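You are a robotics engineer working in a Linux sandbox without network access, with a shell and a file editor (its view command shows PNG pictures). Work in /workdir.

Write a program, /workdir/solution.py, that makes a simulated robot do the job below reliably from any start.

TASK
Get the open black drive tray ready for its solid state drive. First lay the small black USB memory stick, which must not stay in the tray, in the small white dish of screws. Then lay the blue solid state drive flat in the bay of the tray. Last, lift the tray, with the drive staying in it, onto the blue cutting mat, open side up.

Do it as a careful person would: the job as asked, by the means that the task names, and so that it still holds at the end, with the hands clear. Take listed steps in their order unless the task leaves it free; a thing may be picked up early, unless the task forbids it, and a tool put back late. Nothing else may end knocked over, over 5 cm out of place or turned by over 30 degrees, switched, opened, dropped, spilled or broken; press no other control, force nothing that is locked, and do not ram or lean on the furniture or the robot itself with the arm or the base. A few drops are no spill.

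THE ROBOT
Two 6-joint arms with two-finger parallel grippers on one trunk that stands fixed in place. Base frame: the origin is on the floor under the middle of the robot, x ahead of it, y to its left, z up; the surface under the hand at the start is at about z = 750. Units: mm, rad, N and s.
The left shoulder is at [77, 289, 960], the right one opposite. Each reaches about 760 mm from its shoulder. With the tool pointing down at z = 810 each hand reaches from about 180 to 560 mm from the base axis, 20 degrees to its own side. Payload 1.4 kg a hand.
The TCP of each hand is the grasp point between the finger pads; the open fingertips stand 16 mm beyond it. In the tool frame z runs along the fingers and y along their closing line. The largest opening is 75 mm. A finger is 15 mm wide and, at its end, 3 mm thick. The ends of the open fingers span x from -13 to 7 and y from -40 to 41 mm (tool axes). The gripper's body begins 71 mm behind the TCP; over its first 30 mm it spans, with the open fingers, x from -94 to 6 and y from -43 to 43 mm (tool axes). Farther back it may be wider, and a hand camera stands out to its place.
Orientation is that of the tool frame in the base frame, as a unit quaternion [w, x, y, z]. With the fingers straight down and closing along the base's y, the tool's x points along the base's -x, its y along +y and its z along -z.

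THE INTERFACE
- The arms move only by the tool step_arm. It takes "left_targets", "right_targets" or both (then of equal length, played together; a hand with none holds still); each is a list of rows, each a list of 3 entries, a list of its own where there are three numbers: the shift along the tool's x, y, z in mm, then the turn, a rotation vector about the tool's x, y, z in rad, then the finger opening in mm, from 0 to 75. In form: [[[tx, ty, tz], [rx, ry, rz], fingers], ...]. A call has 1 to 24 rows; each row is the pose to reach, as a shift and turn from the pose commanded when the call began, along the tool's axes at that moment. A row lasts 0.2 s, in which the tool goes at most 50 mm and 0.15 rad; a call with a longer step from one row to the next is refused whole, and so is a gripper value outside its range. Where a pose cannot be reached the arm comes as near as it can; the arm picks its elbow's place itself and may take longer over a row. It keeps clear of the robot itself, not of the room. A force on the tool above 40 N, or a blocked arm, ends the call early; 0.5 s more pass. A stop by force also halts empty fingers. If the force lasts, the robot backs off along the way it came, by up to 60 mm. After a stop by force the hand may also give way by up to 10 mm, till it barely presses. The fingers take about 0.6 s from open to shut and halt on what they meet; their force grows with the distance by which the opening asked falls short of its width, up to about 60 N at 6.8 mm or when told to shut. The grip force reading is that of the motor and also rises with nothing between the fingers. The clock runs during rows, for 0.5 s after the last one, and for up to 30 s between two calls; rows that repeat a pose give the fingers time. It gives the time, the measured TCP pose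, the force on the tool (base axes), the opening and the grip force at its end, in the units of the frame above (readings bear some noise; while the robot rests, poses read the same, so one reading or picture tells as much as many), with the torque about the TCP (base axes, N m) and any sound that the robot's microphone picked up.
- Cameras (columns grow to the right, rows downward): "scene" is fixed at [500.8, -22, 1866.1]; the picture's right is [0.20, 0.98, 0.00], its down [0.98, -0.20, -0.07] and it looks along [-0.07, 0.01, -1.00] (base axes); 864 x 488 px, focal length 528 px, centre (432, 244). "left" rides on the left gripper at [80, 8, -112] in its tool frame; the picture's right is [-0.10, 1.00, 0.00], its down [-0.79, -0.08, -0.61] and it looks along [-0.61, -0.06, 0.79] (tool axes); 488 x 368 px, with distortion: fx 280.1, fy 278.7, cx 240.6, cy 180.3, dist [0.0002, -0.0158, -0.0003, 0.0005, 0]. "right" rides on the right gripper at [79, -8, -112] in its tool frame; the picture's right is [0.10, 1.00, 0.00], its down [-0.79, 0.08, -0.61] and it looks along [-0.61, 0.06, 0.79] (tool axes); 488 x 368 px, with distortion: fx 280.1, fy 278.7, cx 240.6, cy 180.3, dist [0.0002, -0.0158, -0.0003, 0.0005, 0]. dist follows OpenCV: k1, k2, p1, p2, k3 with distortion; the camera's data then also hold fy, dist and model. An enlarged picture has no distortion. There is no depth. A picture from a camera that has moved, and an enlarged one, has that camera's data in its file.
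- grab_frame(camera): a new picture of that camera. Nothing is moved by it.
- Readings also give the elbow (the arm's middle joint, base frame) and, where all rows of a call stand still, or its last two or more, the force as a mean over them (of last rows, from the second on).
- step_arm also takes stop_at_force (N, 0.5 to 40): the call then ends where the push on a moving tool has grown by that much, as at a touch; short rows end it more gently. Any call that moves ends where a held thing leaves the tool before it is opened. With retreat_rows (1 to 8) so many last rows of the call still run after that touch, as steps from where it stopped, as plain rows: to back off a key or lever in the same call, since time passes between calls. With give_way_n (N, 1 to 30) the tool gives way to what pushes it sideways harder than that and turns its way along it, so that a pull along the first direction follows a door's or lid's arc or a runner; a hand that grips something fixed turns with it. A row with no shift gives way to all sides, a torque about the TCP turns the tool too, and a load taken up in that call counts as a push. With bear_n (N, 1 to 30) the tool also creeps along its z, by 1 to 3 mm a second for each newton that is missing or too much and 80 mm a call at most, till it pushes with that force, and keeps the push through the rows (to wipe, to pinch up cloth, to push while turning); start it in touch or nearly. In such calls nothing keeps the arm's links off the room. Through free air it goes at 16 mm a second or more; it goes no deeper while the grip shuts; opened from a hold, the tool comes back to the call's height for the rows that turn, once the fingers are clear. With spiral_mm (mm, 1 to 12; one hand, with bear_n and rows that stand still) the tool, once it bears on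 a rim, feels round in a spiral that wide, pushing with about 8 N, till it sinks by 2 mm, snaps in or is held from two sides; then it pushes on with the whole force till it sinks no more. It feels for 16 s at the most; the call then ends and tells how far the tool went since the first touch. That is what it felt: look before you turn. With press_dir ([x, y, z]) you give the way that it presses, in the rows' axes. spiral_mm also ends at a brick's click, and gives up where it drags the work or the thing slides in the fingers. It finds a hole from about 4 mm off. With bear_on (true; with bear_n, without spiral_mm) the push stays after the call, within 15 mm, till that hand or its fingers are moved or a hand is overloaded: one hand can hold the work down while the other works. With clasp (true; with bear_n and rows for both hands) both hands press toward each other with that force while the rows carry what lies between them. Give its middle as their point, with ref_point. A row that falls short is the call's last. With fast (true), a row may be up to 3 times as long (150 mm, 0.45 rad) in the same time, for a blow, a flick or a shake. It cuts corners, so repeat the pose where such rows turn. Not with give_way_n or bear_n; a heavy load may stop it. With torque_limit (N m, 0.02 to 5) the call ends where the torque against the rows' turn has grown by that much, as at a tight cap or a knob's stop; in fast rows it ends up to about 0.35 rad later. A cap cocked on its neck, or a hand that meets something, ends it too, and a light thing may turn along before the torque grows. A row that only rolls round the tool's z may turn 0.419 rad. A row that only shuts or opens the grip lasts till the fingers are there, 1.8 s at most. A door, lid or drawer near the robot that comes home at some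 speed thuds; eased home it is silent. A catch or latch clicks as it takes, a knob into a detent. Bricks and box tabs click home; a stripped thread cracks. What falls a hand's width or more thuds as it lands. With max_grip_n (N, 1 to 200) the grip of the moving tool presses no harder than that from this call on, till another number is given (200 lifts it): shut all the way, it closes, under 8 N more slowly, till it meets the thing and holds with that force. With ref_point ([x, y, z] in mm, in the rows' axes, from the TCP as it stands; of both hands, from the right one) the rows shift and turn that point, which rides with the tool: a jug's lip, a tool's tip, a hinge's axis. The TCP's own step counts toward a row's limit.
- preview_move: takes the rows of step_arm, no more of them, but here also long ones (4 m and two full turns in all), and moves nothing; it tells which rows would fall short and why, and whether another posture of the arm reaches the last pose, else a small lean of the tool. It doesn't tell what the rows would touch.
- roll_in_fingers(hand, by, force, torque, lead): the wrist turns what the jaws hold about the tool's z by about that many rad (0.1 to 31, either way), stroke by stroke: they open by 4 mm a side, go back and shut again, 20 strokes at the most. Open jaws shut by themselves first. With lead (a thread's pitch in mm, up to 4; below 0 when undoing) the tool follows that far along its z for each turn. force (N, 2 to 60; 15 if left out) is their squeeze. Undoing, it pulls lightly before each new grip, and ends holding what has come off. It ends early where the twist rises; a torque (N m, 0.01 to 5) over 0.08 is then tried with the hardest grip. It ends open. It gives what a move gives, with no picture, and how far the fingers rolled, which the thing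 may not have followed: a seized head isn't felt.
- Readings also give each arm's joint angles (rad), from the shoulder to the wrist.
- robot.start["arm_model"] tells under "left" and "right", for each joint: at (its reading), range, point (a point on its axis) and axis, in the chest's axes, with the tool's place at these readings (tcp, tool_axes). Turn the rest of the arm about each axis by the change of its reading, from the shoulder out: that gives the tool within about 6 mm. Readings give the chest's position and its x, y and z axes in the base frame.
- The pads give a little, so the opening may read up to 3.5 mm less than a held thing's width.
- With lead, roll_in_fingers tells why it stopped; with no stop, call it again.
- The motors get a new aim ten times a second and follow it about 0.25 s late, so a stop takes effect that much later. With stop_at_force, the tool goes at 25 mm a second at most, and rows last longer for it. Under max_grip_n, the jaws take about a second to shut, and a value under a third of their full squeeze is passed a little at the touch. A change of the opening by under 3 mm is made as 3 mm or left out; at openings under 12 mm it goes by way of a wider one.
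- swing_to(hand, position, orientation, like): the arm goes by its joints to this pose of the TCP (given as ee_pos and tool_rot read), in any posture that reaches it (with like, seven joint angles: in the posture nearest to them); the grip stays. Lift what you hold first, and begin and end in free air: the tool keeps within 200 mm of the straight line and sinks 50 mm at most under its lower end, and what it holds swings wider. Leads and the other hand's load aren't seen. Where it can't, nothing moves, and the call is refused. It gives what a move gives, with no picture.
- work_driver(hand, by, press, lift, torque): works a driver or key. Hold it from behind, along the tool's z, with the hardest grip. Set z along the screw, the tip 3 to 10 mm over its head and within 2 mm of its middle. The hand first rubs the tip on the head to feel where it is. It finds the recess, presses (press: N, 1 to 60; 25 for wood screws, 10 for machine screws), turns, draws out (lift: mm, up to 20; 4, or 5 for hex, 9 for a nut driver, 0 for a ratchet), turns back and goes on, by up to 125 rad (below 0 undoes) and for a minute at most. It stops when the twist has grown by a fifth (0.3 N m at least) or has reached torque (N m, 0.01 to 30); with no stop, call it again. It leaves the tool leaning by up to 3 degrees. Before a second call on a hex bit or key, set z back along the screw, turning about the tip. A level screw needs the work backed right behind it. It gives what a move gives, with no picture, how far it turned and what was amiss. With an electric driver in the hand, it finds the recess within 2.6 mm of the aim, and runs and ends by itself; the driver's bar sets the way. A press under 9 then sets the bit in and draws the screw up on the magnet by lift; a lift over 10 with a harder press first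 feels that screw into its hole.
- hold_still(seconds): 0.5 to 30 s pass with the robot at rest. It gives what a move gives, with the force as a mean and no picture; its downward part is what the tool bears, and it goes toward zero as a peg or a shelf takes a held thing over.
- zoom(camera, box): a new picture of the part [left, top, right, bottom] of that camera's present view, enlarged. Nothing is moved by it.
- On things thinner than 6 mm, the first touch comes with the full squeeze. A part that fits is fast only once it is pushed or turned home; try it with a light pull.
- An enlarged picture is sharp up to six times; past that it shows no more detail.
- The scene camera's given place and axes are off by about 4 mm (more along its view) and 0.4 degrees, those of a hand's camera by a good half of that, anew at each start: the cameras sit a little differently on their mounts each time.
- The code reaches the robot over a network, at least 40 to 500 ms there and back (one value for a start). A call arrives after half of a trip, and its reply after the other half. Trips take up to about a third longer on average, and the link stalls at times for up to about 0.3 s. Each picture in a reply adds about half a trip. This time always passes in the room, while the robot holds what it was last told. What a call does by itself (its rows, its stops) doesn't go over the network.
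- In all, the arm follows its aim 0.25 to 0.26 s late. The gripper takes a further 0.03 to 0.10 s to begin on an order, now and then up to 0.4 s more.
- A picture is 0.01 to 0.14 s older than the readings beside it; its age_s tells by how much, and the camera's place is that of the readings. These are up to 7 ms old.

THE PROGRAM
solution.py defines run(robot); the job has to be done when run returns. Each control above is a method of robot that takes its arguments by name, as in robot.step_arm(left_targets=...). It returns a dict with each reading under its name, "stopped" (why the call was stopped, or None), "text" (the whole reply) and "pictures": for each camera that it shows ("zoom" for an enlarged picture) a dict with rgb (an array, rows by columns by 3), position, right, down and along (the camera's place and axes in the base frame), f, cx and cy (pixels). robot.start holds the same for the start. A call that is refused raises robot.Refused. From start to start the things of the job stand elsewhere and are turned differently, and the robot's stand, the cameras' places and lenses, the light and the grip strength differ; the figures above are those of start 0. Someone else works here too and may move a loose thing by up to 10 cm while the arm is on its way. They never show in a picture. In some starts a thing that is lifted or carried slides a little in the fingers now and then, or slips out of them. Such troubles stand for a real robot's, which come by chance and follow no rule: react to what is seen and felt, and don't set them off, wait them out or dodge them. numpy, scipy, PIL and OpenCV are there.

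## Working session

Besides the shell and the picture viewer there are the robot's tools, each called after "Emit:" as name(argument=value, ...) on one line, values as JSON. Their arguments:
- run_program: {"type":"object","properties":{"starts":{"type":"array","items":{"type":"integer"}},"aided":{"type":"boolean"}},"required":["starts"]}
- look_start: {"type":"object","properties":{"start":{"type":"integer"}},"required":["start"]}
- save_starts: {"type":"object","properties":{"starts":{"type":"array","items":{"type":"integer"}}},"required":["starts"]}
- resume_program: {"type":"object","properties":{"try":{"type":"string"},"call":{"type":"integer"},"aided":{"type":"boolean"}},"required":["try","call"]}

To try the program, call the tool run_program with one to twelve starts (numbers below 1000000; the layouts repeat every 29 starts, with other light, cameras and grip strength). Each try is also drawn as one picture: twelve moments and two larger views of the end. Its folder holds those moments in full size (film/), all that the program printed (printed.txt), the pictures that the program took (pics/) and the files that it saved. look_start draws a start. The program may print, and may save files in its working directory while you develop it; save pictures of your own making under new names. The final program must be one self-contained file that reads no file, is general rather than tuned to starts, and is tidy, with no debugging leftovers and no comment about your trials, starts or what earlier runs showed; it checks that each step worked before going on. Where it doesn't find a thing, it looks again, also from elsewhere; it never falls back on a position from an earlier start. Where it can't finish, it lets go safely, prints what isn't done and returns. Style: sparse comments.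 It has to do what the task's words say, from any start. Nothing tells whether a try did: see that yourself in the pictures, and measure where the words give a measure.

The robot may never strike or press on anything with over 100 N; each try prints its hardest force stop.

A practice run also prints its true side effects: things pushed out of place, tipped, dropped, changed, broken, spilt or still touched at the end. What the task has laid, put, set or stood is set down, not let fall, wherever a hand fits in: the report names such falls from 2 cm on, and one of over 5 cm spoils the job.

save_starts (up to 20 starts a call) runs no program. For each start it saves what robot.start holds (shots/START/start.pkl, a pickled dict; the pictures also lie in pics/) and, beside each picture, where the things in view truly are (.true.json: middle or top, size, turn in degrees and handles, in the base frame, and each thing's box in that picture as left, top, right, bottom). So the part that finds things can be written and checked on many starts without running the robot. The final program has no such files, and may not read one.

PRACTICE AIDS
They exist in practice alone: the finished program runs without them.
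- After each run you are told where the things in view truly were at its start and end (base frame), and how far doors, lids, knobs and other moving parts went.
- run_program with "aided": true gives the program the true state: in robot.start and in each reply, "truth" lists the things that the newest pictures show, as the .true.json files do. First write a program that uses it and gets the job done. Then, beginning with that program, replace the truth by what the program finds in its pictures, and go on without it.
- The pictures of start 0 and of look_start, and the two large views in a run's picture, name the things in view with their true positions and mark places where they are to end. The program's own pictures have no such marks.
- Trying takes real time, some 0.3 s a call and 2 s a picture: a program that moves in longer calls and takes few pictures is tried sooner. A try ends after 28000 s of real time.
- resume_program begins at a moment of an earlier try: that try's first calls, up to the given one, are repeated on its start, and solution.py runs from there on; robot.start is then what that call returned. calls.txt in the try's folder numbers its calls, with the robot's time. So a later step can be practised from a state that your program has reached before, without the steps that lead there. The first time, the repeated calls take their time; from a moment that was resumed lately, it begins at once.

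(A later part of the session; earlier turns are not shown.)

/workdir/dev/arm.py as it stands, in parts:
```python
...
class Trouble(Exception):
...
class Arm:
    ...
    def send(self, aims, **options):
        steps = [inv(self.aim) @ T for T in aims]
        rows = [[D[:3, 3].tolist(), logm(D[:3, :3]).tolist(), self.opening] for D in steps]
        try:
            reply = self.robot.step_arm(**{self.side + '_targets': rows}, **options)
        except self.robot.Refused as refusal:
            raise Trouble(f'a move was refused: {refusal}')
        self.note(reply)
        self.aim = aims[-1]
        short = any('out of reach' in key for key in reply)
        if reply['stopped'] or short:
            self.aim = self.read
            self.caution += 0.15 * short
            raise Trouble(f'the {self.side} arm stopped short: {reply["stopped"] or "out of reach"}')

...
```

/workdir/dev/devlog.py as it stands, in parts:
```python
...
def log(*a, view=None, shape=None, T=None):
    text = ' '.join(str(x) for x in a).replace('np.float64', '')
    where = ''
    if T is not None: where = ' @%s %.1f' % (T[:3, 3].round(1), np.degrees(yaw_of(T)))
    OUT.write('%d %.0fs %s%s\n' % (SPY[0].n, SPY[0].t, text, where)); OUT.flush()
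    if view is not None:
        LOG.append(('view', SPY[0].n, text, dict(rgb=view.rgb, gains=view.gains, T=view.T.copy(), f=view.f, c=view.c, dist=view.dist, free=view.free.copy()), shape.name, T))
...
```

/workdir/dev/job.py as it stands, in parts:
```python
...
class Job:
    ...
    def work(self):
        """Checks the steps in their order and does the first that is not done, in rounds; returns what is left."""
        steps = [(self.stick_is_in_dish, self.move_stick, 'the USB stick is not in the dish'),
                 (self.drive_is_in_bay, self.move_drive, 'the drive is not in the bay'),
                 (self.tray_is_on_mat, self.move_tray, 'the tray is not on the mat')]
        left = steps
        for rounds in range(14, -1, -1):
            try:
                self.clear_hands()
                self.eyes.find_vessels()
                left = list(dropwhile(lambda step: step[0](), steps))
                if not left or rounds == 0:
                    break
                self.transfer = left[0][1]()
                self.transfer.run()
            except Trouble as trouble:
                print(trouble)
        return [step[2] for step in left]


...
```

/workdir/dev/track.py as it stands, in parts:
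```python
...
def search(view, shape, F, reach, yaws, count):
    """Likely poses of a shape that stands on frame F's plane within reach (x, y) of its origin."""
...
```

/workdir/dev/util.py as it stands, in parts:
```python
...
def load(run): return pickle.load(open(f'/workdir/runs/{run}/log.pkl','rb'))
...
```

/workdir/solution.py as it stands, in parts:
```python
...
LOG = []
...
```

View /workdir/dev/a.png

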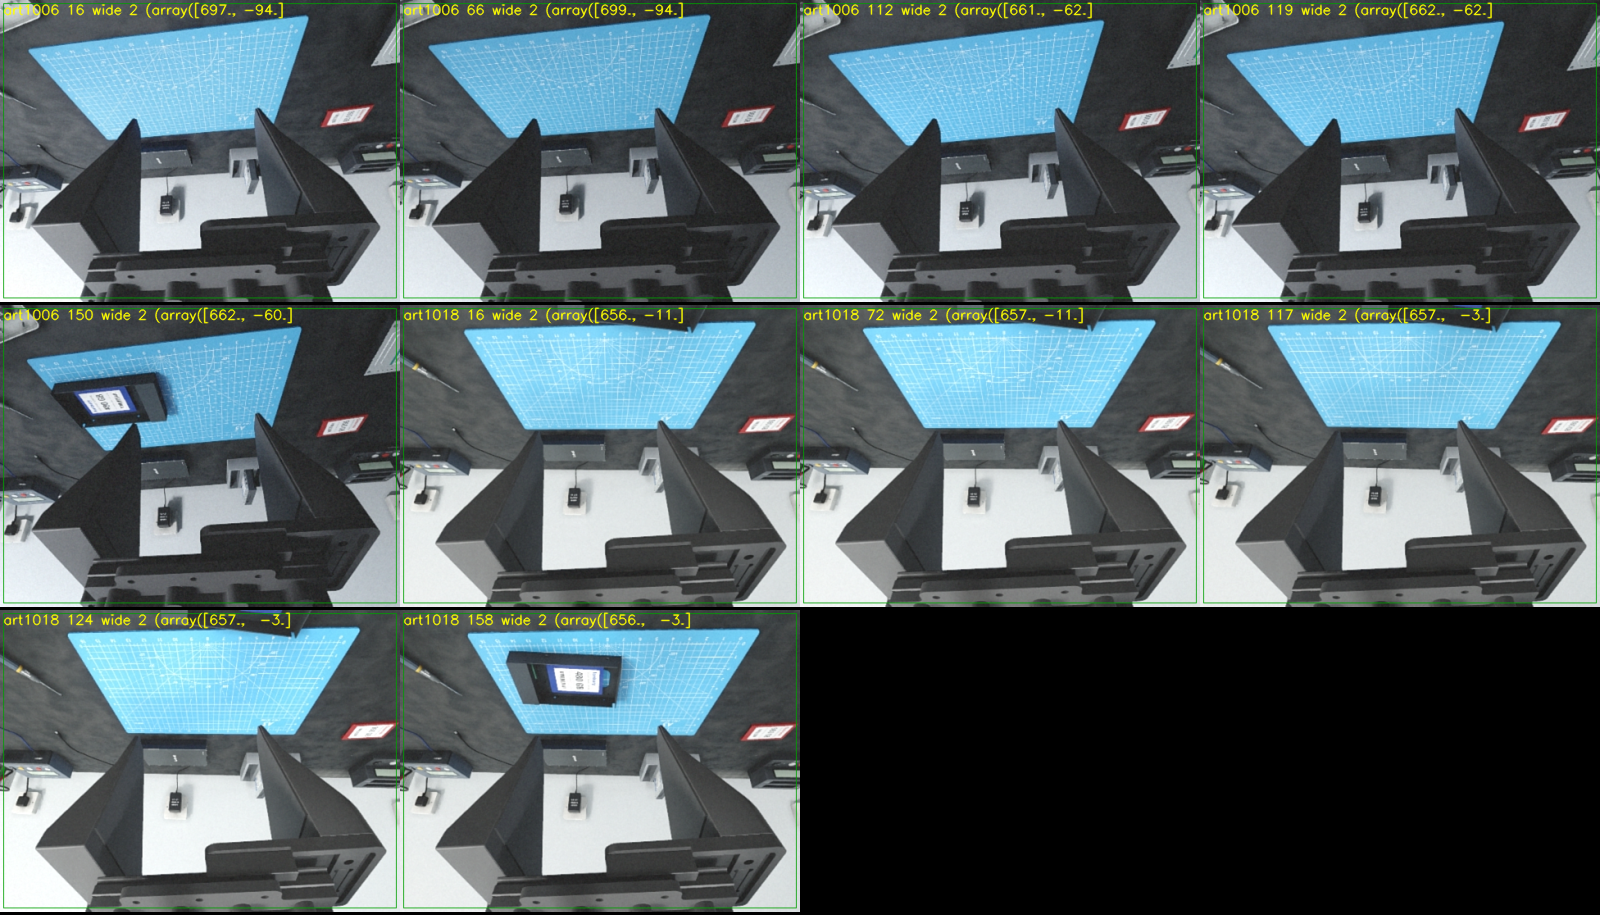

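```bash
cd /workdir/dev; grep -n "except\|Refused" arm.py eyes.py transfer.py job.py; python3 - <<'E'
s=open('arm.py').read()
old='''        try:
            reply = self.robot.step_arm(**{self.side + '_targets': rows}, **options)
        except self.robot.Refused as refusal:
            raise Trouble(f'a move was refused: {refusal}')
'''
assert old in s
s=s.replace(old,'''        reply = self.robot.step_arm(**{self.side + '_targets': rows}, **options)
''')
open('arm.py','w').write(s)
s=open('job.py').read()
s=s.replace("except Trouble as trouble:","except (Trouble, self.eyes.robot.Refused) as trouble:")
open('job.py','w').write(s)
E
python3 build.py job; mkdir -p old/v18; cp kin.py view.py shapes.py track.py arm.py eyes.py transfer.py job.py old/v18/
python3 - <<'E'
import ast,re,collections
src=open('/workdir/solution.py').read()
t=ast.parse(src)
defs=collections.Counter(); uses=collections.Counter()
for n in ast.walk(t):
    if isinstance(n,(ast.FunctionDef,ast.ClassDef)): defs[n.name]+=1
    elif isinstance(n,ast.Name): (defs if isinstance(n.ctx,ast.Store) else uses)[n.id]+=1
    elif isinstance(n,ast.Attribute): (defs if isinstance(n.ctx,ast.Store) else uses)[n.attr]+=1
    elif isinstance(n,ast.alias): defs[n.asname or n.name]+=1
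print('unused',[k for k in defs if not uses[k]])
for f in ast.walk(t):
    if isinstance(f,ast.FunctionDef):
        loads={n.id for n in ast.walk(f) if isinstance(n,ast.Name) and isinstance(n.ctx,ast.Load)}
        st={n.id for n in ast.walk(f) if isinstance(n,ast.Name) and isinstance(n.ctx,ast.Store)}|{a.arg for a in f.args.args}
        u=st-loads-{'_','self'}
        if u: print(f.name,u)
print('long',[i+1 for i,l in enumerate(src.splitlines()) if len(l)>120])
print('trail',[i+1 for i,l in enumerate(src.splitlines()) if l!=l.rstrip()])
print([l for l in src.splitlines() if re.search(r'log\(|LOG|DEV|open\(|truth|pickle|#',l) and 'np.log' not in l])
E
```

```text
arm.py:101:        except self.robot.Refused as refusal:
job.py:52:            except Trouble as trouble:
unused ['_']
fits {'place', 'G'}
long []
trail []
["# A finger's far and near edge in the tool frame; y counts outward from its inner face.", "# Expected errors along and about a thing's own axes.", '        if shape is STICK:  # too many other things look like it']
```

Emit:
run_program(starts=[222,223,224,225,226,227,228,229,230,231,232,233], aided=false)

```text
start 222: the program ran to its end; ended at 210 s after 136 calls; force stops 0; side effects: none; picture: runs/029_start222/film.png
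truly, at the start (base frame, mm): usb stick middle [292.0, 6.0, 759.0], turned -172.0 degrees; white screw dish top [375.0, -212.0, 751.0], turned -109.0 degrees; solid state drive middle [387.0, 230.0, 753.0], turned 17.0 degrees; black enclosure tray bay top [291.0, 10.0, 755.0], turned 98.0 degrees; enclosure tray middle [289.0, 26.0, 766.0], turned 98.0 degrees; blue cutting mat top [650.0, 0.0, 753.0], turned -90.0 degrees; drive screw middle [376.0, -184.0, 754.0], turned 0.0 degrees; drive screw middle [369.0, -203.0, 755.0], turned -71.0 degrees; drive screw middle [392.0, -190.0, 755.0], turned -82.0 degrees; screw dish middle [375.0, -212.0, 756.0], turned -109.0 degrees; drive screw middle [365.0, -222.0, 754.0], turned 146.0 degrees; drive screw middle [381.0, -223.0, 754.0], turned 104.0 degrees; drive screw middle [360.0, -235.0, 754.0], turned 28.0 degrees; drive screw middle [374.0, -238.0, 755.0], turned -21.0 degrees; hard drive middle [535.0, 425.0, 763.0], turned -86.0 degrees; screwdriver middle [574.0, -348.0, 757.0], turned -153.0 degrees
truly, at the end (base frame, mm): usb stick middle [374.0, -216.0, 762.0], turned -111.0 degrees; white screw dish top [375.0, -212.0, 751.0], turned -109.0 degrees; solid state drive middle [595.0, 64.0, 761.0], turned -89.0 degrees; black enclosure tray bay top [594.0, 64.0, 758.0], turned 91.0 degrees; enclosure tray middle [594.0, 80.0, 769.0], turned 91.0 degrees; blue cutting mat top [650.0, 0.0, 753.0], turned -90.0 degrees; hard drive middle [535.0, 425.0, 763.0], turned -86.0 degrees; drive screw middle [360.0, -235.0, 754.0], turned 28.0 degrees; drive screw middle [374.0, -238.0, 755.0], turned -21.0 degrees; hard drive middle [525.0, 620.0, 763.0], turned -95.0 degrees; drive screw middle [365.0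, -222.0, 754.0], turned 146.0 degrees; square usb plug middle [546.0, -481.0, 756.0], turned 160.0 degrees; screw dish middle [375.0, -212.0, 756.0], turned -109.0 degrees; drive screw middle [369.0, -203.0, 755.0], turned -71.0 degrees; screwdriver middle [574.0, -348.0, 757.0], turned -153.0 degrees; drive screw middle [376.0, -184.0, 754.0], turned 0.0 degrees
truly, parts that move: grey enclosure power switch turns from -12 (shut) to 12 (open) degrees: -12 at the start, -12 to -12 on the way, -12 at the end

start 223: the program ran to its end; ended at 216 s after 121 calls; force stops 0; side effects: none; picture: runs/029_start223/film.png
truly, at the start (base frame, mm): usb stick middle [288.0, -47.0, 759.0], turned -147.0 degrees; white screw dish top [423.0, -254.0, 751.0], turned 101.0 degrees; solid state drive middle [417.0, 194.0, 753.0], turned 56.0 degrees; black enclosure tray bay top [286.0, -44.0, 755.0], turned 123.0 degrees; enclosure tray middle [277.0, -30.0, 766.0], turned 123.0 degrees; blue cutting mat top [650.0, -50.0, 753.0], turned -90.0 degrees; drive screw middle [411.0, -232.0, 755.0], turned -171.0 degrees; screw dish middle [423.0, -254.0, 756.0], turned 101.0 degrees; drive screw middle [419.0, -282.0, 755.0], turned 128.0 degrees; hard drive middle [535.0, 375.0, 763.0], turned -86.0 degrees; screwdriver middle [574.0, -398.0, 757.0], turned -153.0 degrees; cutting mat middle [649.0, -49.0, 751.0], turned -90.0 degrees; square usb plug middle [546.0, -531.0, 756.0], turned 160.0 degrees
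truly, at the end (base frame, mm): usb stick middle [422.0, -257.0, 762.0], turned -79.0 degrees; white screw dish top [423.0, -254.0, 751.0], turned 101.0 degrees; solid state drive middle [599.0, -141.0, 761.0], turned 90.0 degrees; black enclosure tray bay top [598.0, -140.0, 758.0], turned 90.0 degrees; enclosure tray middle [598.0, -124.0, 769.0], turned 90.0 degrees; blue cutting mat top [650.0, -50.0, 753.0], turned -90.0 degrees; hard drive middle [525.0, 570.0, 763.0], turned -95.0 degrees; drive screw middle [436.0, -279.0, 754.0], turned -150.0 degrees; screw dish middle [423.0, -254.0, 756.0], turned 101.0 degrees; drive screw middle [432.0, -259.0, 755.0], turned 139.0 degrees; hard drive middle [535.0, 375.0, 763.0], turned -86.0 degrees; square usb plug middle [546.0, -531.0, 756.0], turned 160.0 degrees; drive screw middle [411.0, -231.0, 755.0], turned -171.0 degrees; drive screw middle [427.0, -240.0, 754.0], turned -4.0 degrees; screwdriver middle [574.0, -398.0, 757.0], turned -153.0 degrees; drive screw middle [424.0, -227.0, 754.0], turned -123.0 degrees
truly, parts that move: screw box lid turns from 0 (shut) to 150 (open) degrees: -0 at the start, -0 to -0 on the way, -0 at the end; grey enclosure power switch turns from -12 (shut) to 12 (open) degrees: -12 at the start, -12 to -12 on the way, -12 at the end

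start 224: the program ran to its end; ended at 228 s after 121 calls; force stops 0; side effects: solid state drive was let fall 4 cm into its place; picture: runs/029_start224/film.png
truly, at the start (base frame, mm): usb stick middle [352.0, 68.0, 759.0], turned -41.0 degrees; white screw dish top [286.0, -154.0, 751.0], turned -164.0 degrees; solid state drive middle [260.0, 241.0, 753.0], turned 138.0 degrees; black enclosure tray bay top [350.0, 65.0, 755.0], turned -131.0 degrees; enclosure tray middle [339.0, 53.0, 766.0], turned -131.0 degrees; blue cutting mat top [650.0, 0.0, 753.0], turned -90.0 degrees; black enclosure power switch middle [283.0, -24.0, 767.0], turned to -12.0 degrees (shut -12.0, open 12.0); drive screw middle [309.0, -139.0, 754.0], turned -55.0 degrees; drive screw middle [290.0, -144.0, 755.0], turned -126.0 degrees; drive screw middle [314.0, -155.0, 755.0], turned -137.0 degrees; drive screw middle [293.0, -157.0, 754.0], turned 38.0 degrees; screw dish middle [286.0, -154.0, 756.0], turned -164.0 degrees; drive screw middle [272.0, -152.0, 754.0], turned 91.0 degrees; drive screw middle [281.0, -165.0, 754.0], turned 49.0 degrees; drive screw middle [259.0, -155.0, 754.0], turned -28.0 degrees; drive screw middle [265.0, -168.0, 755.0], turned -76.0 degrees
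truly, at the end (base frame, mm): usb stick middle [284.0, -155.0, 762.0], turned 15.0 degrees; white screw dish top [286.0, -154.0, 751.0], turned -164.0 degrees; solid state drive middle [588.0, 118.0, 761.0], turned 96.0 degrees; black enclosure tray bay top [595.0, 104.0, 758.0], turned -89.0 degrees; enclosure tray middle [595.0, 88.0, 769.0], turned -89.0 degrees; blue cutting mat top [650.0, 0.0, 753.0], turned -90.0 degrees; square usb plug middle [546.0, -481.0, 756.0], turned 160.0 degrees; screwdriver middle [574.0, -348.0, 757.0], turned -153.0 degrees; screw dish middle [286.0, -154.0, 756.0], turned -164.0 degrees
truly, parts that move: black enclosure power switch turns from -12 (shut) to 12 (open) degrees: -12 at the start, -12 to -12 on the way, -12 at the end
the drive has been moved
the left arm stopped short: stopped in row 18 (left hand): the held thing left the tool; the commanded pose is now the measured one

start 225: the program ran to its end; ended at 212 s after 138 calls; force stops 0; side effects: none; picture: runs/029_start225/film.png
truly, at the start (base frame, mm): usb stick middle [390.0, -29.0, 759.0], turned -34.0 degrees; white screw dish top [335.0, -323.0, 751.0], turned 34.0 degrees; solid state drive middle [240.0, 159.0, 753.0], turned 98.0 degrees; black enclosure tray bay top [388.0, -33.0, 755.0], turned -124.0 degrees; enclosure tray middle [379.0, -46.0, 766.0], turned -124.0 degrees; blue cutting mat top [650.0, -50.0, 753.0], turned -90.0 degrees; black enclosure power switch middle [333.0, -129.0, 767.0], turned to -12.0 degrees (shut -12.0, open 12.0); drive screw middle [327.0, -322.0, 754.0], turned -124.0 degrees; drive screw middle [308.0, -331.0, 755.0], turned 61.0 degrees; screw dish middle [335.0, -323.0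, 756.0], turned 34.0 degrees; drive screw middle [334.0, -333.0, 755.0], turned 72.0 degrees; drive screw middle [318.0, -345.0, 754.0], turned 143.0 degrees; hard drive middle [535.0, 375.0, 763.0], turned -86.0 degrees; cutting mat middle [649.0, -49.0, 751.0], turned -90.0 degrees; screwdriver middle [574.0, -398.0, 757.0], turned -153.0 degrees
truly, at the end (base frame, mm): usb stick middle [334.0, -323.0, 762.0], turned 32.0 degrees; white screw dish top [335.0, -323.0, 751.0], turned 34.0 degrees; solid state drive middle [597.0, -122.0, 761.0], turned 89.0 degrees; black enclosure tray bay top [599.0, -120.0, 758.0], turned -90.0 degrees; enclosure tray middle [599.0, -136.0, 769.0], turned -90.0 degrees; blue cutting mat top [650.0, -50.0, 753.0], turned -90.0 degrees; screw dish middle [335.0, -323.0, 756.0], turned 34.0 degrees; hard drive middle [525.0, 570.0, 763.0], turned -95.0 degrees; square usb plug middle [546.0, -531.0, 756.0], turned 160.0 degrees; hard drive middle [535.0, 375.0, 763.0], turned -86.0 degrees; screwdriver middle [574.0, -398.0, 757.0], turned -153.0 degrees; plastic backing card middle [520.0, 735.0, 750.0], turned 0.0 degrees
truly, parts that move: black enclosure power switch turns from -12 (shut) to 12 (open) degrees: -12 at the start, -12 to -12 on the way, -12 at the end; grey enclosure power switch turns from -12 (shut) to 12 (open) degrees: -12 at the start, -12 to -12 on the way, -12 at the end; screw box lid turns from 0 (shut) to 150 (open) degrees: -0 at the start, -0 to -0 on the way, -0 at the end
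the left arm stopped short: stopped in row 9 (left hand): the held thing left the tool; the commanded pose is now the measured one

start 226: the program ran to its end; ended at 317 s after 162 calls; force stops 0; side effects: none; picture: runs/029_start226/film.png
truly, at the start (base frame, mm): usb stick middle [309.0, -38.0, 759.0], turned 60.0 degrees; white screw dish top [246.0, -306.0, 751.0], turned -158.0 degrees; solid state drive middle [256.0, 218.0, 753.0], turned -26.0 degrees; black enclosure tray bay top [312.0, -40.0, 755.0], turned -30.0 degrees; enclosure tray middle [326.0, -48.0, 766.0], turned -30.0 degrees; blue cutting mat top [650.0, -100.0, 753.0], turned -90.0 degrees; drive screw middle [267.0, -288.0, 754.0], turned -49.0 degrees; drive screw middle [274.0, -304.0, 755.0], turned -131.0 degrees; screw dish middle [246.0, -306.0, 756.0], turned -158.0 degrees; screwdriver middle [574.0, -448.0, 757.0], turned -153.0 degrees; cutting mat middle [649.0, -99.0, 751.0], turned -90.0 degrees; hard drive middle [535.0, 325.0, 763.0], turned -86.0 degrees
truly, at the end (base frame, mm): usb stick middle [244.0, -307.0, 762.0], turned 21.0 degrees; white screw dish top [246.0, -306.0, 751.0], turned -158.0 degrees; solid state drive middle [587.0, -121.0, 761.0], turned -89.0 degrees; black enclosure tray bay top [587.0, -121.0, 758.0], turned -89.0 degrees; enclosure tray middle [587.0, -137.0, 769.0], turned -89.0 degrees; blue cutting mat top [650.0, -100.0, 753.0], turned -90.0 degrees; screw dish middle [246.0, -306.0, 756.0], turned -158.0 degrees; screwdriver middle [574.0, -448.0, 757.0], turned -153.0 degrees; square usb plug middle [546.0, -581.0, 756.0], turned 160.0 degrees; hard drive middle [535.0, 325.0, 763.0], turned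 -86.0 degrees
truly, parts that move: grey enclosure power switch turns from -12 (shut) to 12 (open) degrees: -12 at the start, -12 to -12 on the way, -12 at the end; black enclosure power switch turns from -12 (shut) to 12 (open) degrees: -12 at the start, -12 to -12 on the way, -12 at the end; screw box lid turns from 0 (shut) to 150 (open) degrees: -0 at the start, -0 to -0 on the way, -0 at the end
the drive has been moved
the left arm stopped short: stopped in row 7 (left hand): the held thing left the tool; the commanded pose is now the measured one

start 227: the program ran to its end; ended at 206 s after 124 calls; force stops 0; side effects: none; picture: runs/029_start227/film.png
truly, at the start (base frame, mm): usb stick middle [294.0, 74.0, 759.0], turned 24.0 degrees; white screw dish top [430.0, -215.0, 751.0], turned -57.0 degrees; solid state drive middle [460.0, 240.0, 753.0], turned 109.0 degrees; black enclosure tray bay top [295.0, 71.0, 755.0], turned -66.0 degrees; enclosure tray middle [302.0, 56.0, 766.0], turned -66.0 degrees; blue cutting mat top [700.0, 0.0, 753.0], turned -90.0 degrees; black enclosure power switch middle [348.0, -27.0, 767.0], turned to -12.0 degrees (shut -12.0, open 12.0); screw dish middle [430.0, -215.0, 756.0], turned -57.0 degrees; drive screw middle [439.0, -241.0, 754.0], turned 80.0 degrees; hard drive middle [585.0, 425.0, 763.0], turned -86.0 degrees; screwdriver middle [624.0, -348.0, 757.0], turned -153.0 degrees; cutting mat middle [699.0, 1.0, 751.0], turned -90.0 degrees
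truly, at the end (base frame, mm): usb stick middle [426.0, -210.0, 762.0], turned -55.0 degrees; white screw dish top [430.0, -215.0, 751.0], turned -57.0 degrees; solid state drive middle [654.0, 136.0, 761.0], turned -180.0 degrees; black enclosure tray bay top [654.0, 136.0, 758.0], turned 0.0 degrees; enclosure tray middle [670.0, 136.0, 769.0], turned 0.0 degrees; blue cutting mat top [700.0, 0.0, 753.0], turned -90.0 degrees; screw dish middle [430.0, -215.0, 756.0], turned -57.0 degrees; hard drive middle [585.0, 425.0, 763.0], turned -86.0 degrees; hard drive middle [575.0, 620.0, 763.0], turned -95.0 degrees; square usb plug middle [596.0, -481.0, 756.0], turned 160.0 degrees
truly, parts that move: black enclosure power switch turns from -12 (shut) to 12 (open) degrees: -12 at the start, -12 to -12 on the way, -12 at the end

start 228: the program ran to its end; ended at 288 s after 148 calls; force stops 0; side effects: none; picture: runs/029_start228/film.png
truly, at the start (base frame, mm): usb stick middle [415.0, -56.0, 759.0], turned -2.0 degrees; white screw dish top [294.0, -277.0, 751.0], turned 86.0 degrees; solid state drive middle [234.0, 197.0, 753.0], turned 60.0 degrees; black enclosure tray bay top [415.0, -60.0, 755.0], turned -92.0 degrees; enclosure tray middle [414.0, -76.0, 766.0], turned -92.0 degrees; blue cutting mat top [650.0, -50.0, 753.0], turned -90.0 degrees; black enclosure power switch middle [419.0, -171.0, 767.0], turned to -12.0 degrees (shut -12.0, open 12.0); drive screw middle [302.0, -251.0, 754.0], turned -138.0 degrees; drive screw middle [288.0, -252.0, 755.0], turned 174.0 degrees; drive screw middle [301.0, -265.0, 754.0], turned -19.0 degrees; drive screw middle [285.0, -269.0, 754.0], turned -61.0 degrees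; screw dish middle [294.0, -277.0, 756.0], turned 86.0 degrees; drive screw middle [302.0, -284.0, 755.0], turned 124.0 degrees; drive screw middle [288.0, -283.0, 754.0], turned -72.0 degrees; drive screw middle [300.0, -304.0, 754.0], turned -165.0 degrees; drive screw middle [283.0, -303.0, 755.0], turned 113.0 degrees
truly, at the end (base frame, mm): usb stick middle [293.0, -279.0, 762.0], turned 84.0 degrees; white screw dish top [294.0, -277.0, 751.0], turned 86.0 degrees; solid state drive middle [599.0, -120.0, 761.0], turned 90.0 degrees; black enclosure tray bay top [599.0, -120.0, 758.0], turned -90.0 degrees; enclosure tray middle [599.0, -137.0, 769.0], turned -90.0 degrees; blue cutting mat top [650.0, -50.0, 753.0], turned -90.0 degrees; screw dish middle [294.0, -277.0, 756.0], turned 86.0 degrees; hard drive middle [525.0, 570.0, 763.0], turned -95.0 degrees; square usb plug middle [546.0, -531.0, 756.0], turned 160.0 degrees; hard drive middle [535.0, 375.0, 763.0], turned -86.0 degrees; screwdriver middle [574.0, -398.0, 757.0], turned -153.0 degrees; plastic backing card middle [520.0, 735.0, 750.0], turned 0.0 degrees
truly, parts that move: black enclosure power switch turns from -12 (shut) to 12 (open) degrees: -12 at the start, -12 to -12 on the way, -12 at the end

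start 229: the program ran to its end; ended at 228 s after 123 calls; force stops 0; side effects: solid state drive was let fall 4 cm into its place; picture: runs/029_start229/film.png
truly, at the start (base frame, mm): usb stick middle [330.0, -31.0, 759.0], turned 43.0 degrees; white screw dish top [383.0, -233.0, 751.0], turned -25.0 degrees; solid state drive middle [244.0, 137.0, 753.0], turned -151.0 degrees; black enclosure tray bay top [333.0, -33.0, 755.0], turned -47.0 degrees; enclosure tray middle [344.0, -45.0, 766.0], turned -47.0 degrees; blue cutting mat top [650.0, -100.0, 753.0], turned -90.0 degrees; drive screw middle [363.0, -214.0, 755.0], turned 2.0 degrees; drive screw middle [355.0, -230.0, 754.0], turned 84.0 degrees; drive screw middle [380.0, -226.0, 754.0], turned 177.0 degrees; drive screw middle [374.0, -238.0, 755.0], turned 13.0 degrees; screw dish middle [383.0, -233.0, 756.0], turned -25.0 degrees; drive screw middle [394.0, -228.0, 754.0], turned -172.0 degrees; drive screw middle [392.0, -244.0, 754.0], turned -130.0 degrees; drive screw middle [408.0, -237.0, 755.0], turned 63.0 degrees; drive screw middle [404.0, -250.0, 754.0], turned 112.0 degrees; hard drive middle [535.0, 325.0, 763.0], turned -86.0 degrees
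truly, at the end (base frame, mm): usb stick middle [381.0, -232.0, 762.0], turned -26.0 degrees; white screw dish top [383.0, -233.0, 751.0], turned -25.0 degrees; solid state drive middle [604.0, -115.0, 761.0], turned 94.0 degrees; black enclosure tray bay top [595.0, -123.0, 758.0], turned -89.0 degrees; enclosure tray middle [595.0, -140.0, 769.0], turned -89.0 degrees; blue cutting mat top [650.0, -100.0, 753.0], turned -90.0 degrees; screw dish middle [383.0, -233.0, 756.0], turned -25.0 degrees; screwdriver middle [574.0, -448.0, 757.0], turned -153.0 degrees; square usb plug middle [546.0, -581.0, 756.0], turned 160.0 degrees; hard drive middle [535.0, 325.0, 763.0], turned -86.0 degrees
truly, parts that move: grey enclosure power switch turns from -12 (shut) to 12 (open) degrees: -12 at the start, -12 to -12 on the way, -12 at the end; black enclosure power switch turns from -12 (shut) to 12 (open) degrees: -12 at the start, -12 to -12 on the way, -12 at the end
the drive has been moved
the left arm stopped short: stopped in row 15 (left hand): the held thing left the tool; the commanded pose is now the measured one

start 230: the program ran to its end; ended at 244 s after 130 calls; force stops 0; side effects: none; picture: runs/029_start230/film.png
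truly, at the start (base frame, mm): usb stick middle [270.0, 19.0, 759.0], turned -160.0 degrees; white screw dish top [315.0, -267.0, 751.0], turned -18.0 degrees; solid state drive middle [268.0, 228.0, 753.0], turned -147.0 degrees; black enclosure tray bay top [269.0, 23.0, 755.0], turned 110.0 degrees; enclosure tray middle [263.0, 38.0, 766.0], turned 110.0 degrees; blue cutting mat top [650.0, -50.0, 753.0], turned -90.0 degrees; drive screw middle [293.0, -251.0, 755.0], turned 9.0 degrees; drive screw middle [311.0, -260.0, 754.0], turned -176.0 degrees; drive screw middle [325.0, -260.0, 754.0], turned -165.0 degrees; drive screw middle [287.0, -267.0, 754.0], turned 91.0 degrees; screw dish middle [315.0, -267.0, 756.0], turned -18.0 degrees; drive screw middle [306.0, -273.0, 755.0], turned 20.0 degrees; drive screw middle [340.0, -268.0, 755.0], turned 70.0 degrees; drive screw middle [325.0, -277.0, 754.0], turned -123.0 degrees; drive screw middle [338.0, -281.0, 754.0], turned 119.0 degrees; hard drive middle [535.0, 375.0, 763.0], turned -86.0 degrees
truly, at the end (base frame, mm): usb stick middle [313.0, -266.0, 762.0], turned 162.0 degrees; white screw dish top [315.0, -267.0, 751.0], turned -18.0 degrees; solid state drive middle [647.0, 66.0, 761.0], turned 180.0 degrees; black enclosure tray bay top [647.0, 66.0, 758.0], turned 180.0 degrees; enclosure tray middle [631.0, 66.0, 769.0], turned 180.0 degrees; blue cutting mat top [650.0, -50.0, 753.0], turned -90.0 degrees; screw dish middle [315.0, -267.0, 756.0], turned -18.0 degrees; hard drive middle [525.0, 570.0, 763.0], turned -95.0 degrees; hard drive middle [535.0, 375.0, 763.0], turned -86.0 degrees; square usb plug middle [546.0, -531.0, 756.0], turned 160.0 degrees; screwdriver middle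 [574.0, -398.0, 757.0], turned -153.0 degrees
the drive has been moved

start 231: the program ran to its end; ended at 170 s after 116 calls; force stops 0; side effects: none; picture: runs/029_start231/film.png
truly, at the start (base frame, mm): usb stick middle [280.0, 8.0, 759.0], turned 86.0 degrees; white screw dish top [314.0, -252.0, 751.0], turned 46.0 degrees; solid state drive middle [338.0, 180.0, 753.0], turned 131.0 degrees; black enclosure tray bay top [284.0, 8.0, 755.0], turned -4.0 degrees; enclosure tray middle [300.0, 7.0, 766.0], turned -4.0 degrees; blue cutting mat top [650.0, -50.0, 753.0], turned -90.0 degrees; drive screw middle [306.0, -253.0, 754.0], turned -112.0 degrees; screw dish middle [314.0, -252.0, 756.0], turned 46.0 degrees; drive screw middle [316.0, -262.0, 755.0], turned 84.0 degrees; drive screw middle [289.0, -265.0, 755.0], turned 73.0 degrees; drive screw middle [302.0, -277.0, 754.0], turned 155.0 degrees; hard drive middle [535.0, 375.0, 763.0], turned -86.0 degrees; cutting mat middle [649.0, -49.0, 751.0], turned -90.0 degrees; screwdriver middle [574.0, -398.0, 757.0], turned -153.0 degrees
truly, at the end (base frame, mm): usb stick middle [313.0, -252.0, 762.0], turned 45.0 degrees; white screw dish top [314.0, -252.0, 751.0], turned 46.0 degrees; solid state drive middle [593.0, -111.0, 761.0], turned 90.0 degrees; black enclosure tray bay top [593.0, -110.0, 758.0], turned -90.0 degrees; enclosure tray middle [593.0, -127.0, 769.0], turned -90.0 degrees; blue cutting mat top [650.0, -50.0, 753.0], turned -90.0 degrees; screw dish middle [314.0, -252.0, 756.0], turned 46.0 degrees; hard drive middle [525.0, 570.0, 763.0], turned -95.0 degrees; square usb plug middle [546.0, -531.0, 756.0], turned 160.0 degrees;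 screwdriver middle [574.0, -398.0, 757.0], turned -153.0 degrees; hard drive middle [535.0, 375.0, 763.0], turned -86.0 degrees; rubber foot middle [503.0, 745.0, 753.0], turned -90.0 degrees; plastic backing card middle [520.0, 735.0, 750.0], turned 0.0 degrees
truly, parts that move: grey enclosure power switch turns from -12 (shut) to 12 (open) degrees: -12 at the start, -12 to -12 on the way, -12 at the end; screw box lid turns from 0 (shut) to 150 (open) degrees: -0 at the start, -0 to -0 on the way, -0 at the end

start 232: the program ran to its end; ended at 202 s after 132 calls; force stops 0; side effects: none; picture: runs/029_start232/film.png
truly, at the start (base frame, mm): usb stick middle [388.0, 21.0, 759.0], turned -129.0 degrees; white screw dish top [304.0, -323.0, 751.0], turned -174.0 degrees; solid state drive middle [303.0, 321.0, 753.0], turned -89.0 degrees; black enclosure tray bay top [385.0, 24.0, 755.0], turned 141.0 degrees; enclosure tray middle [372.0, 34.0, 766.0], turned 141.0 degrees; blue cutting mat top [650.0, -50.0, 753.0], turned -90.0 degrees; black enclosure power switch middle [293.0, 87.0, 767.0], turned to -12.0 degrees (shut -12.0, open 12.0); drive screw middle [309.0, -314.0, 755.0], turned -136.0 degrees; drive screw middle [291.0, -318.0, 754.0], turned 81.0 degrees; drive screw middle [277.0, -319.0, 754.0], turned -38.0 degrees; screw dish middle [304.0, -323.0, 756.0], turned -174.0 degrees; drive screw middle [310.0, -327.0, 754.0], turned 28.0 degrees; drive screw middle [331.0, -329.0, 755.0], turned -147.0 degrees; drive screw middle [297.0, -333.0, 754.0], turned 39.0 degrees; drive screw middle [280.0, -333.0, 755.0], turned -86.0 degrees; hard drive middle [535.0, 375.0, 763.0], turned -86.0 degrees
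truly, at the end (base frame, mm): usb stick middle [297.0, -323.0, 761.0], turned -174.0 degrees; white screw dish top [304.0, -323.0, 751.0], turned -174.0 degrees; solid state drive middle [592.0, -140.0, 761.0], turned -90.0 degrees; black enclosure tray bay top [591.0, -140.0, 758.0], turned 90.0 degrees; enclosure tray middle [591.0, -124.0, 769.0], turned 90.0 degrees; blue cutting mat top [650.0, -50.0, 753.0], turned -90.0 degrees; drive screw middle [297.0, -333.0, 754.0], turned 36.0 degrees; drive screw middle [277.0, -319.0, 754.0], turned -38.0 degrees; drive screw middle [291.0, -318.0, 754.0], turned 81.0 degrees; screw dish middle [304.0, -323.0, 756.0], turned -174.0 degrees; drive screw middle [331.0, -329.0, 755.0], turned -147.0 degrees; drive screw middle [309.0, -314.0, 755.0], turned -136.0 degrees; drive screw middle [330.0, -312.0, 754.0], turned -65.0 degrees; hard drive middle [525.0, 570.0, 763.0], turned -95.0 degrees; square usb plug middle [546.0, -531.0, 756.0], turned 160.0 degrees; screwdriver middle [574.0, -398.0, 757.0], turned -153.0 degrees
truly, parts that move: black enclosure power switch turns from -12 (shut) to 12 (open) degrees: -12 at the start, -12 to -12 on the way, -12 at the end

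start 233: the program ran to its end; ended at 196 s after 119 calls; force stops 0; side effects: none; picture: runs/029_start233/film.png
truly, at the start (base frame, mm): usb stick middle [264.0, 64.0, 759.0], turned -177.0 degrees; white screw dish top [342.0, -90.0, 751.0], turned 144.0 degrees; solid state drive middle [381.0, 328.0, 753.0], turned -178.0 degrees; black enclosure tray bay top [264.0, 68.0, 755.0], turned 93.0 degrees; enclosure tray middle [263.0, 84.0, 766.0], turned 93.0 degrees; blue cutting mat top [650.0, 0.0, 753.0], turned -90.0 degrees; drive screw middle [325.0, -69.0, 754.0], turned -79.0 degrees; drive screw middle [318.0, -82.0, 755.0], turned -128.0 degrees; drive screw middle [335.0, -78.0, 754.0], turned 39.0 degrees; drive screw middle [330.0, -93.0, 754.0], turned -3.0 degrees; screw dish middle [342.0, -90.0, 756.0], turned 144.0 degrees; drive screw middle [352.0, -87.0, 755.0], turned -178.0 degrees; drive screw middle [369.0, -99.0, 754.0], turned -107.0 degrees; drive screw middle [358.0, -112.0, 755.0], turned 171.0 degrees; hard drive middle [535.0, 425.0, 763.0], turned -86.0 degrees; cutting mat middle [649.0, 1.0, 751.0], turned -90.0 degrees
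truly, at the end (base frame, mm): usb stick middle [340.0, -90.0, 762.0], turned 142.0 degrees; white screw dish top [342.0, -90.0, 751.0], turned 144.0 degrees; solid state drive middle [593.0, 107.0, 761.0], turned -90.0 degrees; black enclosure tray bay top [594.0, 107.0, 758.0], turned -90.0 degrees; enclosure tray middle [594.0, 91.0, 769.0], turned -90.0 degrees; blue cutting mat top [650.0, 0.0, 753.0], turned -90.0 degrees; hard drive middle [535.0, 425.0, 763.0], turned -86.0 degrees; hard drive middle [525.0, 620.0, 763.0], turned -95.0 degrees; square usb plug middle [546.0, -481.0, 756.0], turned 160.0 degrees; screwdriver middle [574.0, -348.0, 757.0], turned -153.0 degrees; rubber foot middle [503.0, 775.0, 753.0], turned -90.0 degrees
truly, parts that move: screw box lid turns from 0 (shut) to 150 (open) degrees: -0 at the start, -0 to -0 on the way, -0 at the end; black enclosure power switch turns from -12 (shut) to 12 (open) degrees: -12 at the start, -12 to -12 on the way, -12 at the end; grey enclosure power switch turns from -12 (shut) to 12 (open) degrees: -12 at the start, -12 to -12 on the way, -12 at the end
```

View /workdir/runs/029_start224/film.png

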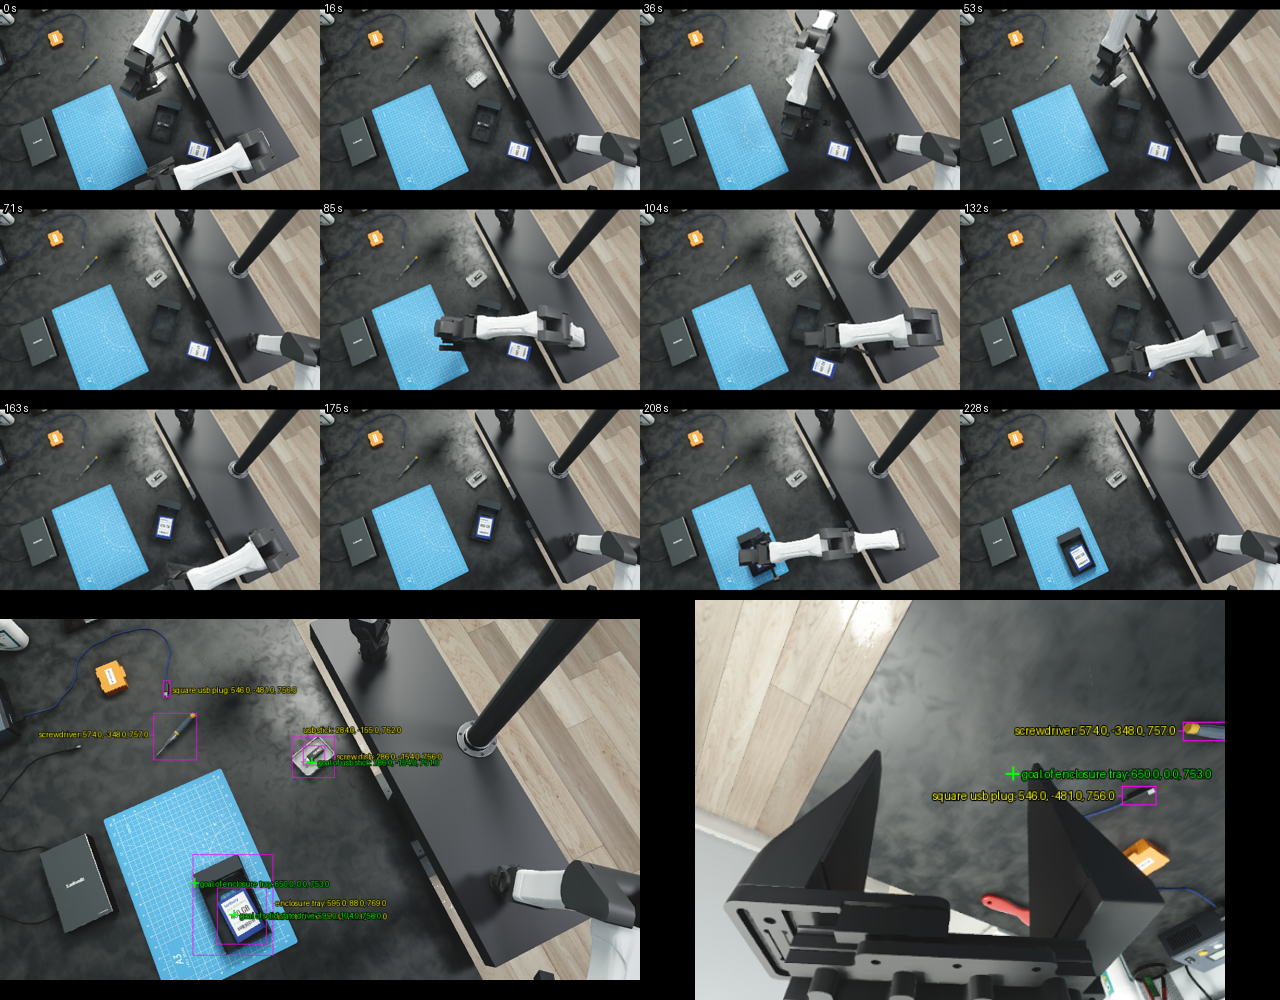

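```bash
cd /workdir/runs; ls 029_start224; for s in 224 225 226 229; do echo == $s; grep -n -i -B2 -A2 "left the tool" 029_start$s/calls.txt | cut -c1-220; done; head -5 029_start224/calls.txt | cut -c1-200
```

```text
calls.txt
film
film.png
pics
printed.txt
solution.py
== 224
== 225
== 226
== 229
1 3.8 s step_arm
2 8.9 s step_arm
3 9.1 s zoom
4 9.8 s zoom
5 10.3 s zoom
```

```bash
cd /workdir/dev; cat > t39.py <<'E'
import glob,pickle,numpy as np
res={'solid state drive':[], 'usb stick':[], 'enclosure tray':[]}
first=True
for r in sorted(glob.glob('/workdir/runs/02[2678]_*')):
    try: L=pickle.load(open(r+'/log.pkl','rb'))
    except Exception as e: continue
    top={k:0 for k in res}
    for e in L:
        if e[0]=='call' and e[4].get('truth'):
            t=e[4]['truth']
            if first: print(type(t), str(t)[:400]); first=False
            items=t if isinstance(t,list) else [x for v in t.values() for x in v]
            for it in items:
                n=it.get('name') or it.get('thing')
                if n in res and 'middle' in it: top[n]=max(top[n],it['middle'][2])
    for k in res: res[k].append(top[k])
    del L
for k,rest in (('solid state drive',758),('usb stick',762),('enclosure tray',769)):
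    print(k,np.sort(np.round(np.array(res[k])-rest)).astype(int))
E
python3 t39.py
```

```text
<class 'list'> [{'name': 'usb stick', 'centre': [388.0, 21.0, 759.0], 'size': [58.0, 18.0, 9.0], 'yaw': -129.0, 'tilt': 0, 'foot_top_z': [755.0, 764.0]}, {'name': 'white screw dish', 'top': [304.0, -323.0, 751.0], 'size': [86.0, 60.0], 'yaw': -174.0}, {'name': 'solid state drive', 'centre': [303.0, 321.0, 753.0], 'size': [100.0, 70.0, 7.0], 'yaw': -89.0, 'tilt': 0, 'foot_top_z': [750.0, 757.0]}, {'name': 'black 
solid state drive [-758 -758 -758 -758 -758 -758 -758 -758 -758 -758 -758 -758 -758 -758
 -758 -758 -758 -758 -758 -758 -758 -758 -758 -758 -758 -758 -758 -758
 -758 -758 -758 -758 -758 -758]
usb stick [-762 -762 -762 -762 -762 -762 -762 -762 -762 -762 -762 -762 -762 -762
 -762 -762 -762 -762 -762 -762 -762 -762 -762 -762 -762 -762 -762 -762
 -762 -762 -762 -762 -762 -762]
enclosure tray [-769 -769 -769 -769 -769 -769 -769 -769 -769 -769 -769 -769 -769 -769
 -769 -769 -769 -769 -769 -769 -769 -769 -769 -769 -769 -769 -769 -769
 -769 -769 -769 -769 -769 -769]
```

```bash
cd /workdir/dev; sed -i "s/'middle'/'centre'/g; s/if first: print.*/pass/" t39.py; python3 t39.py
```

```text
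solid state drive [-5 39 39 39 39 39 40 40 40 40 40 40 40 40 41 41 41 41 41 41 41 41 41 42
 42 42 42 42 43 43 43 44 44 44]
usb stick [36 36 37 37 37 37 38 38 38 38 38 38 38 38 38 39 39 39 39 39 39 40 40 41
 41 42 42 42 42 43 44 44 44 44]
enclosure tray [-3 24 25 25 26 26 26 27 27 27 27 27 27 27 28 28 28 28 28 28 28 28 29 29
 29 29 29 29 30 30 30 33 34 35]
```

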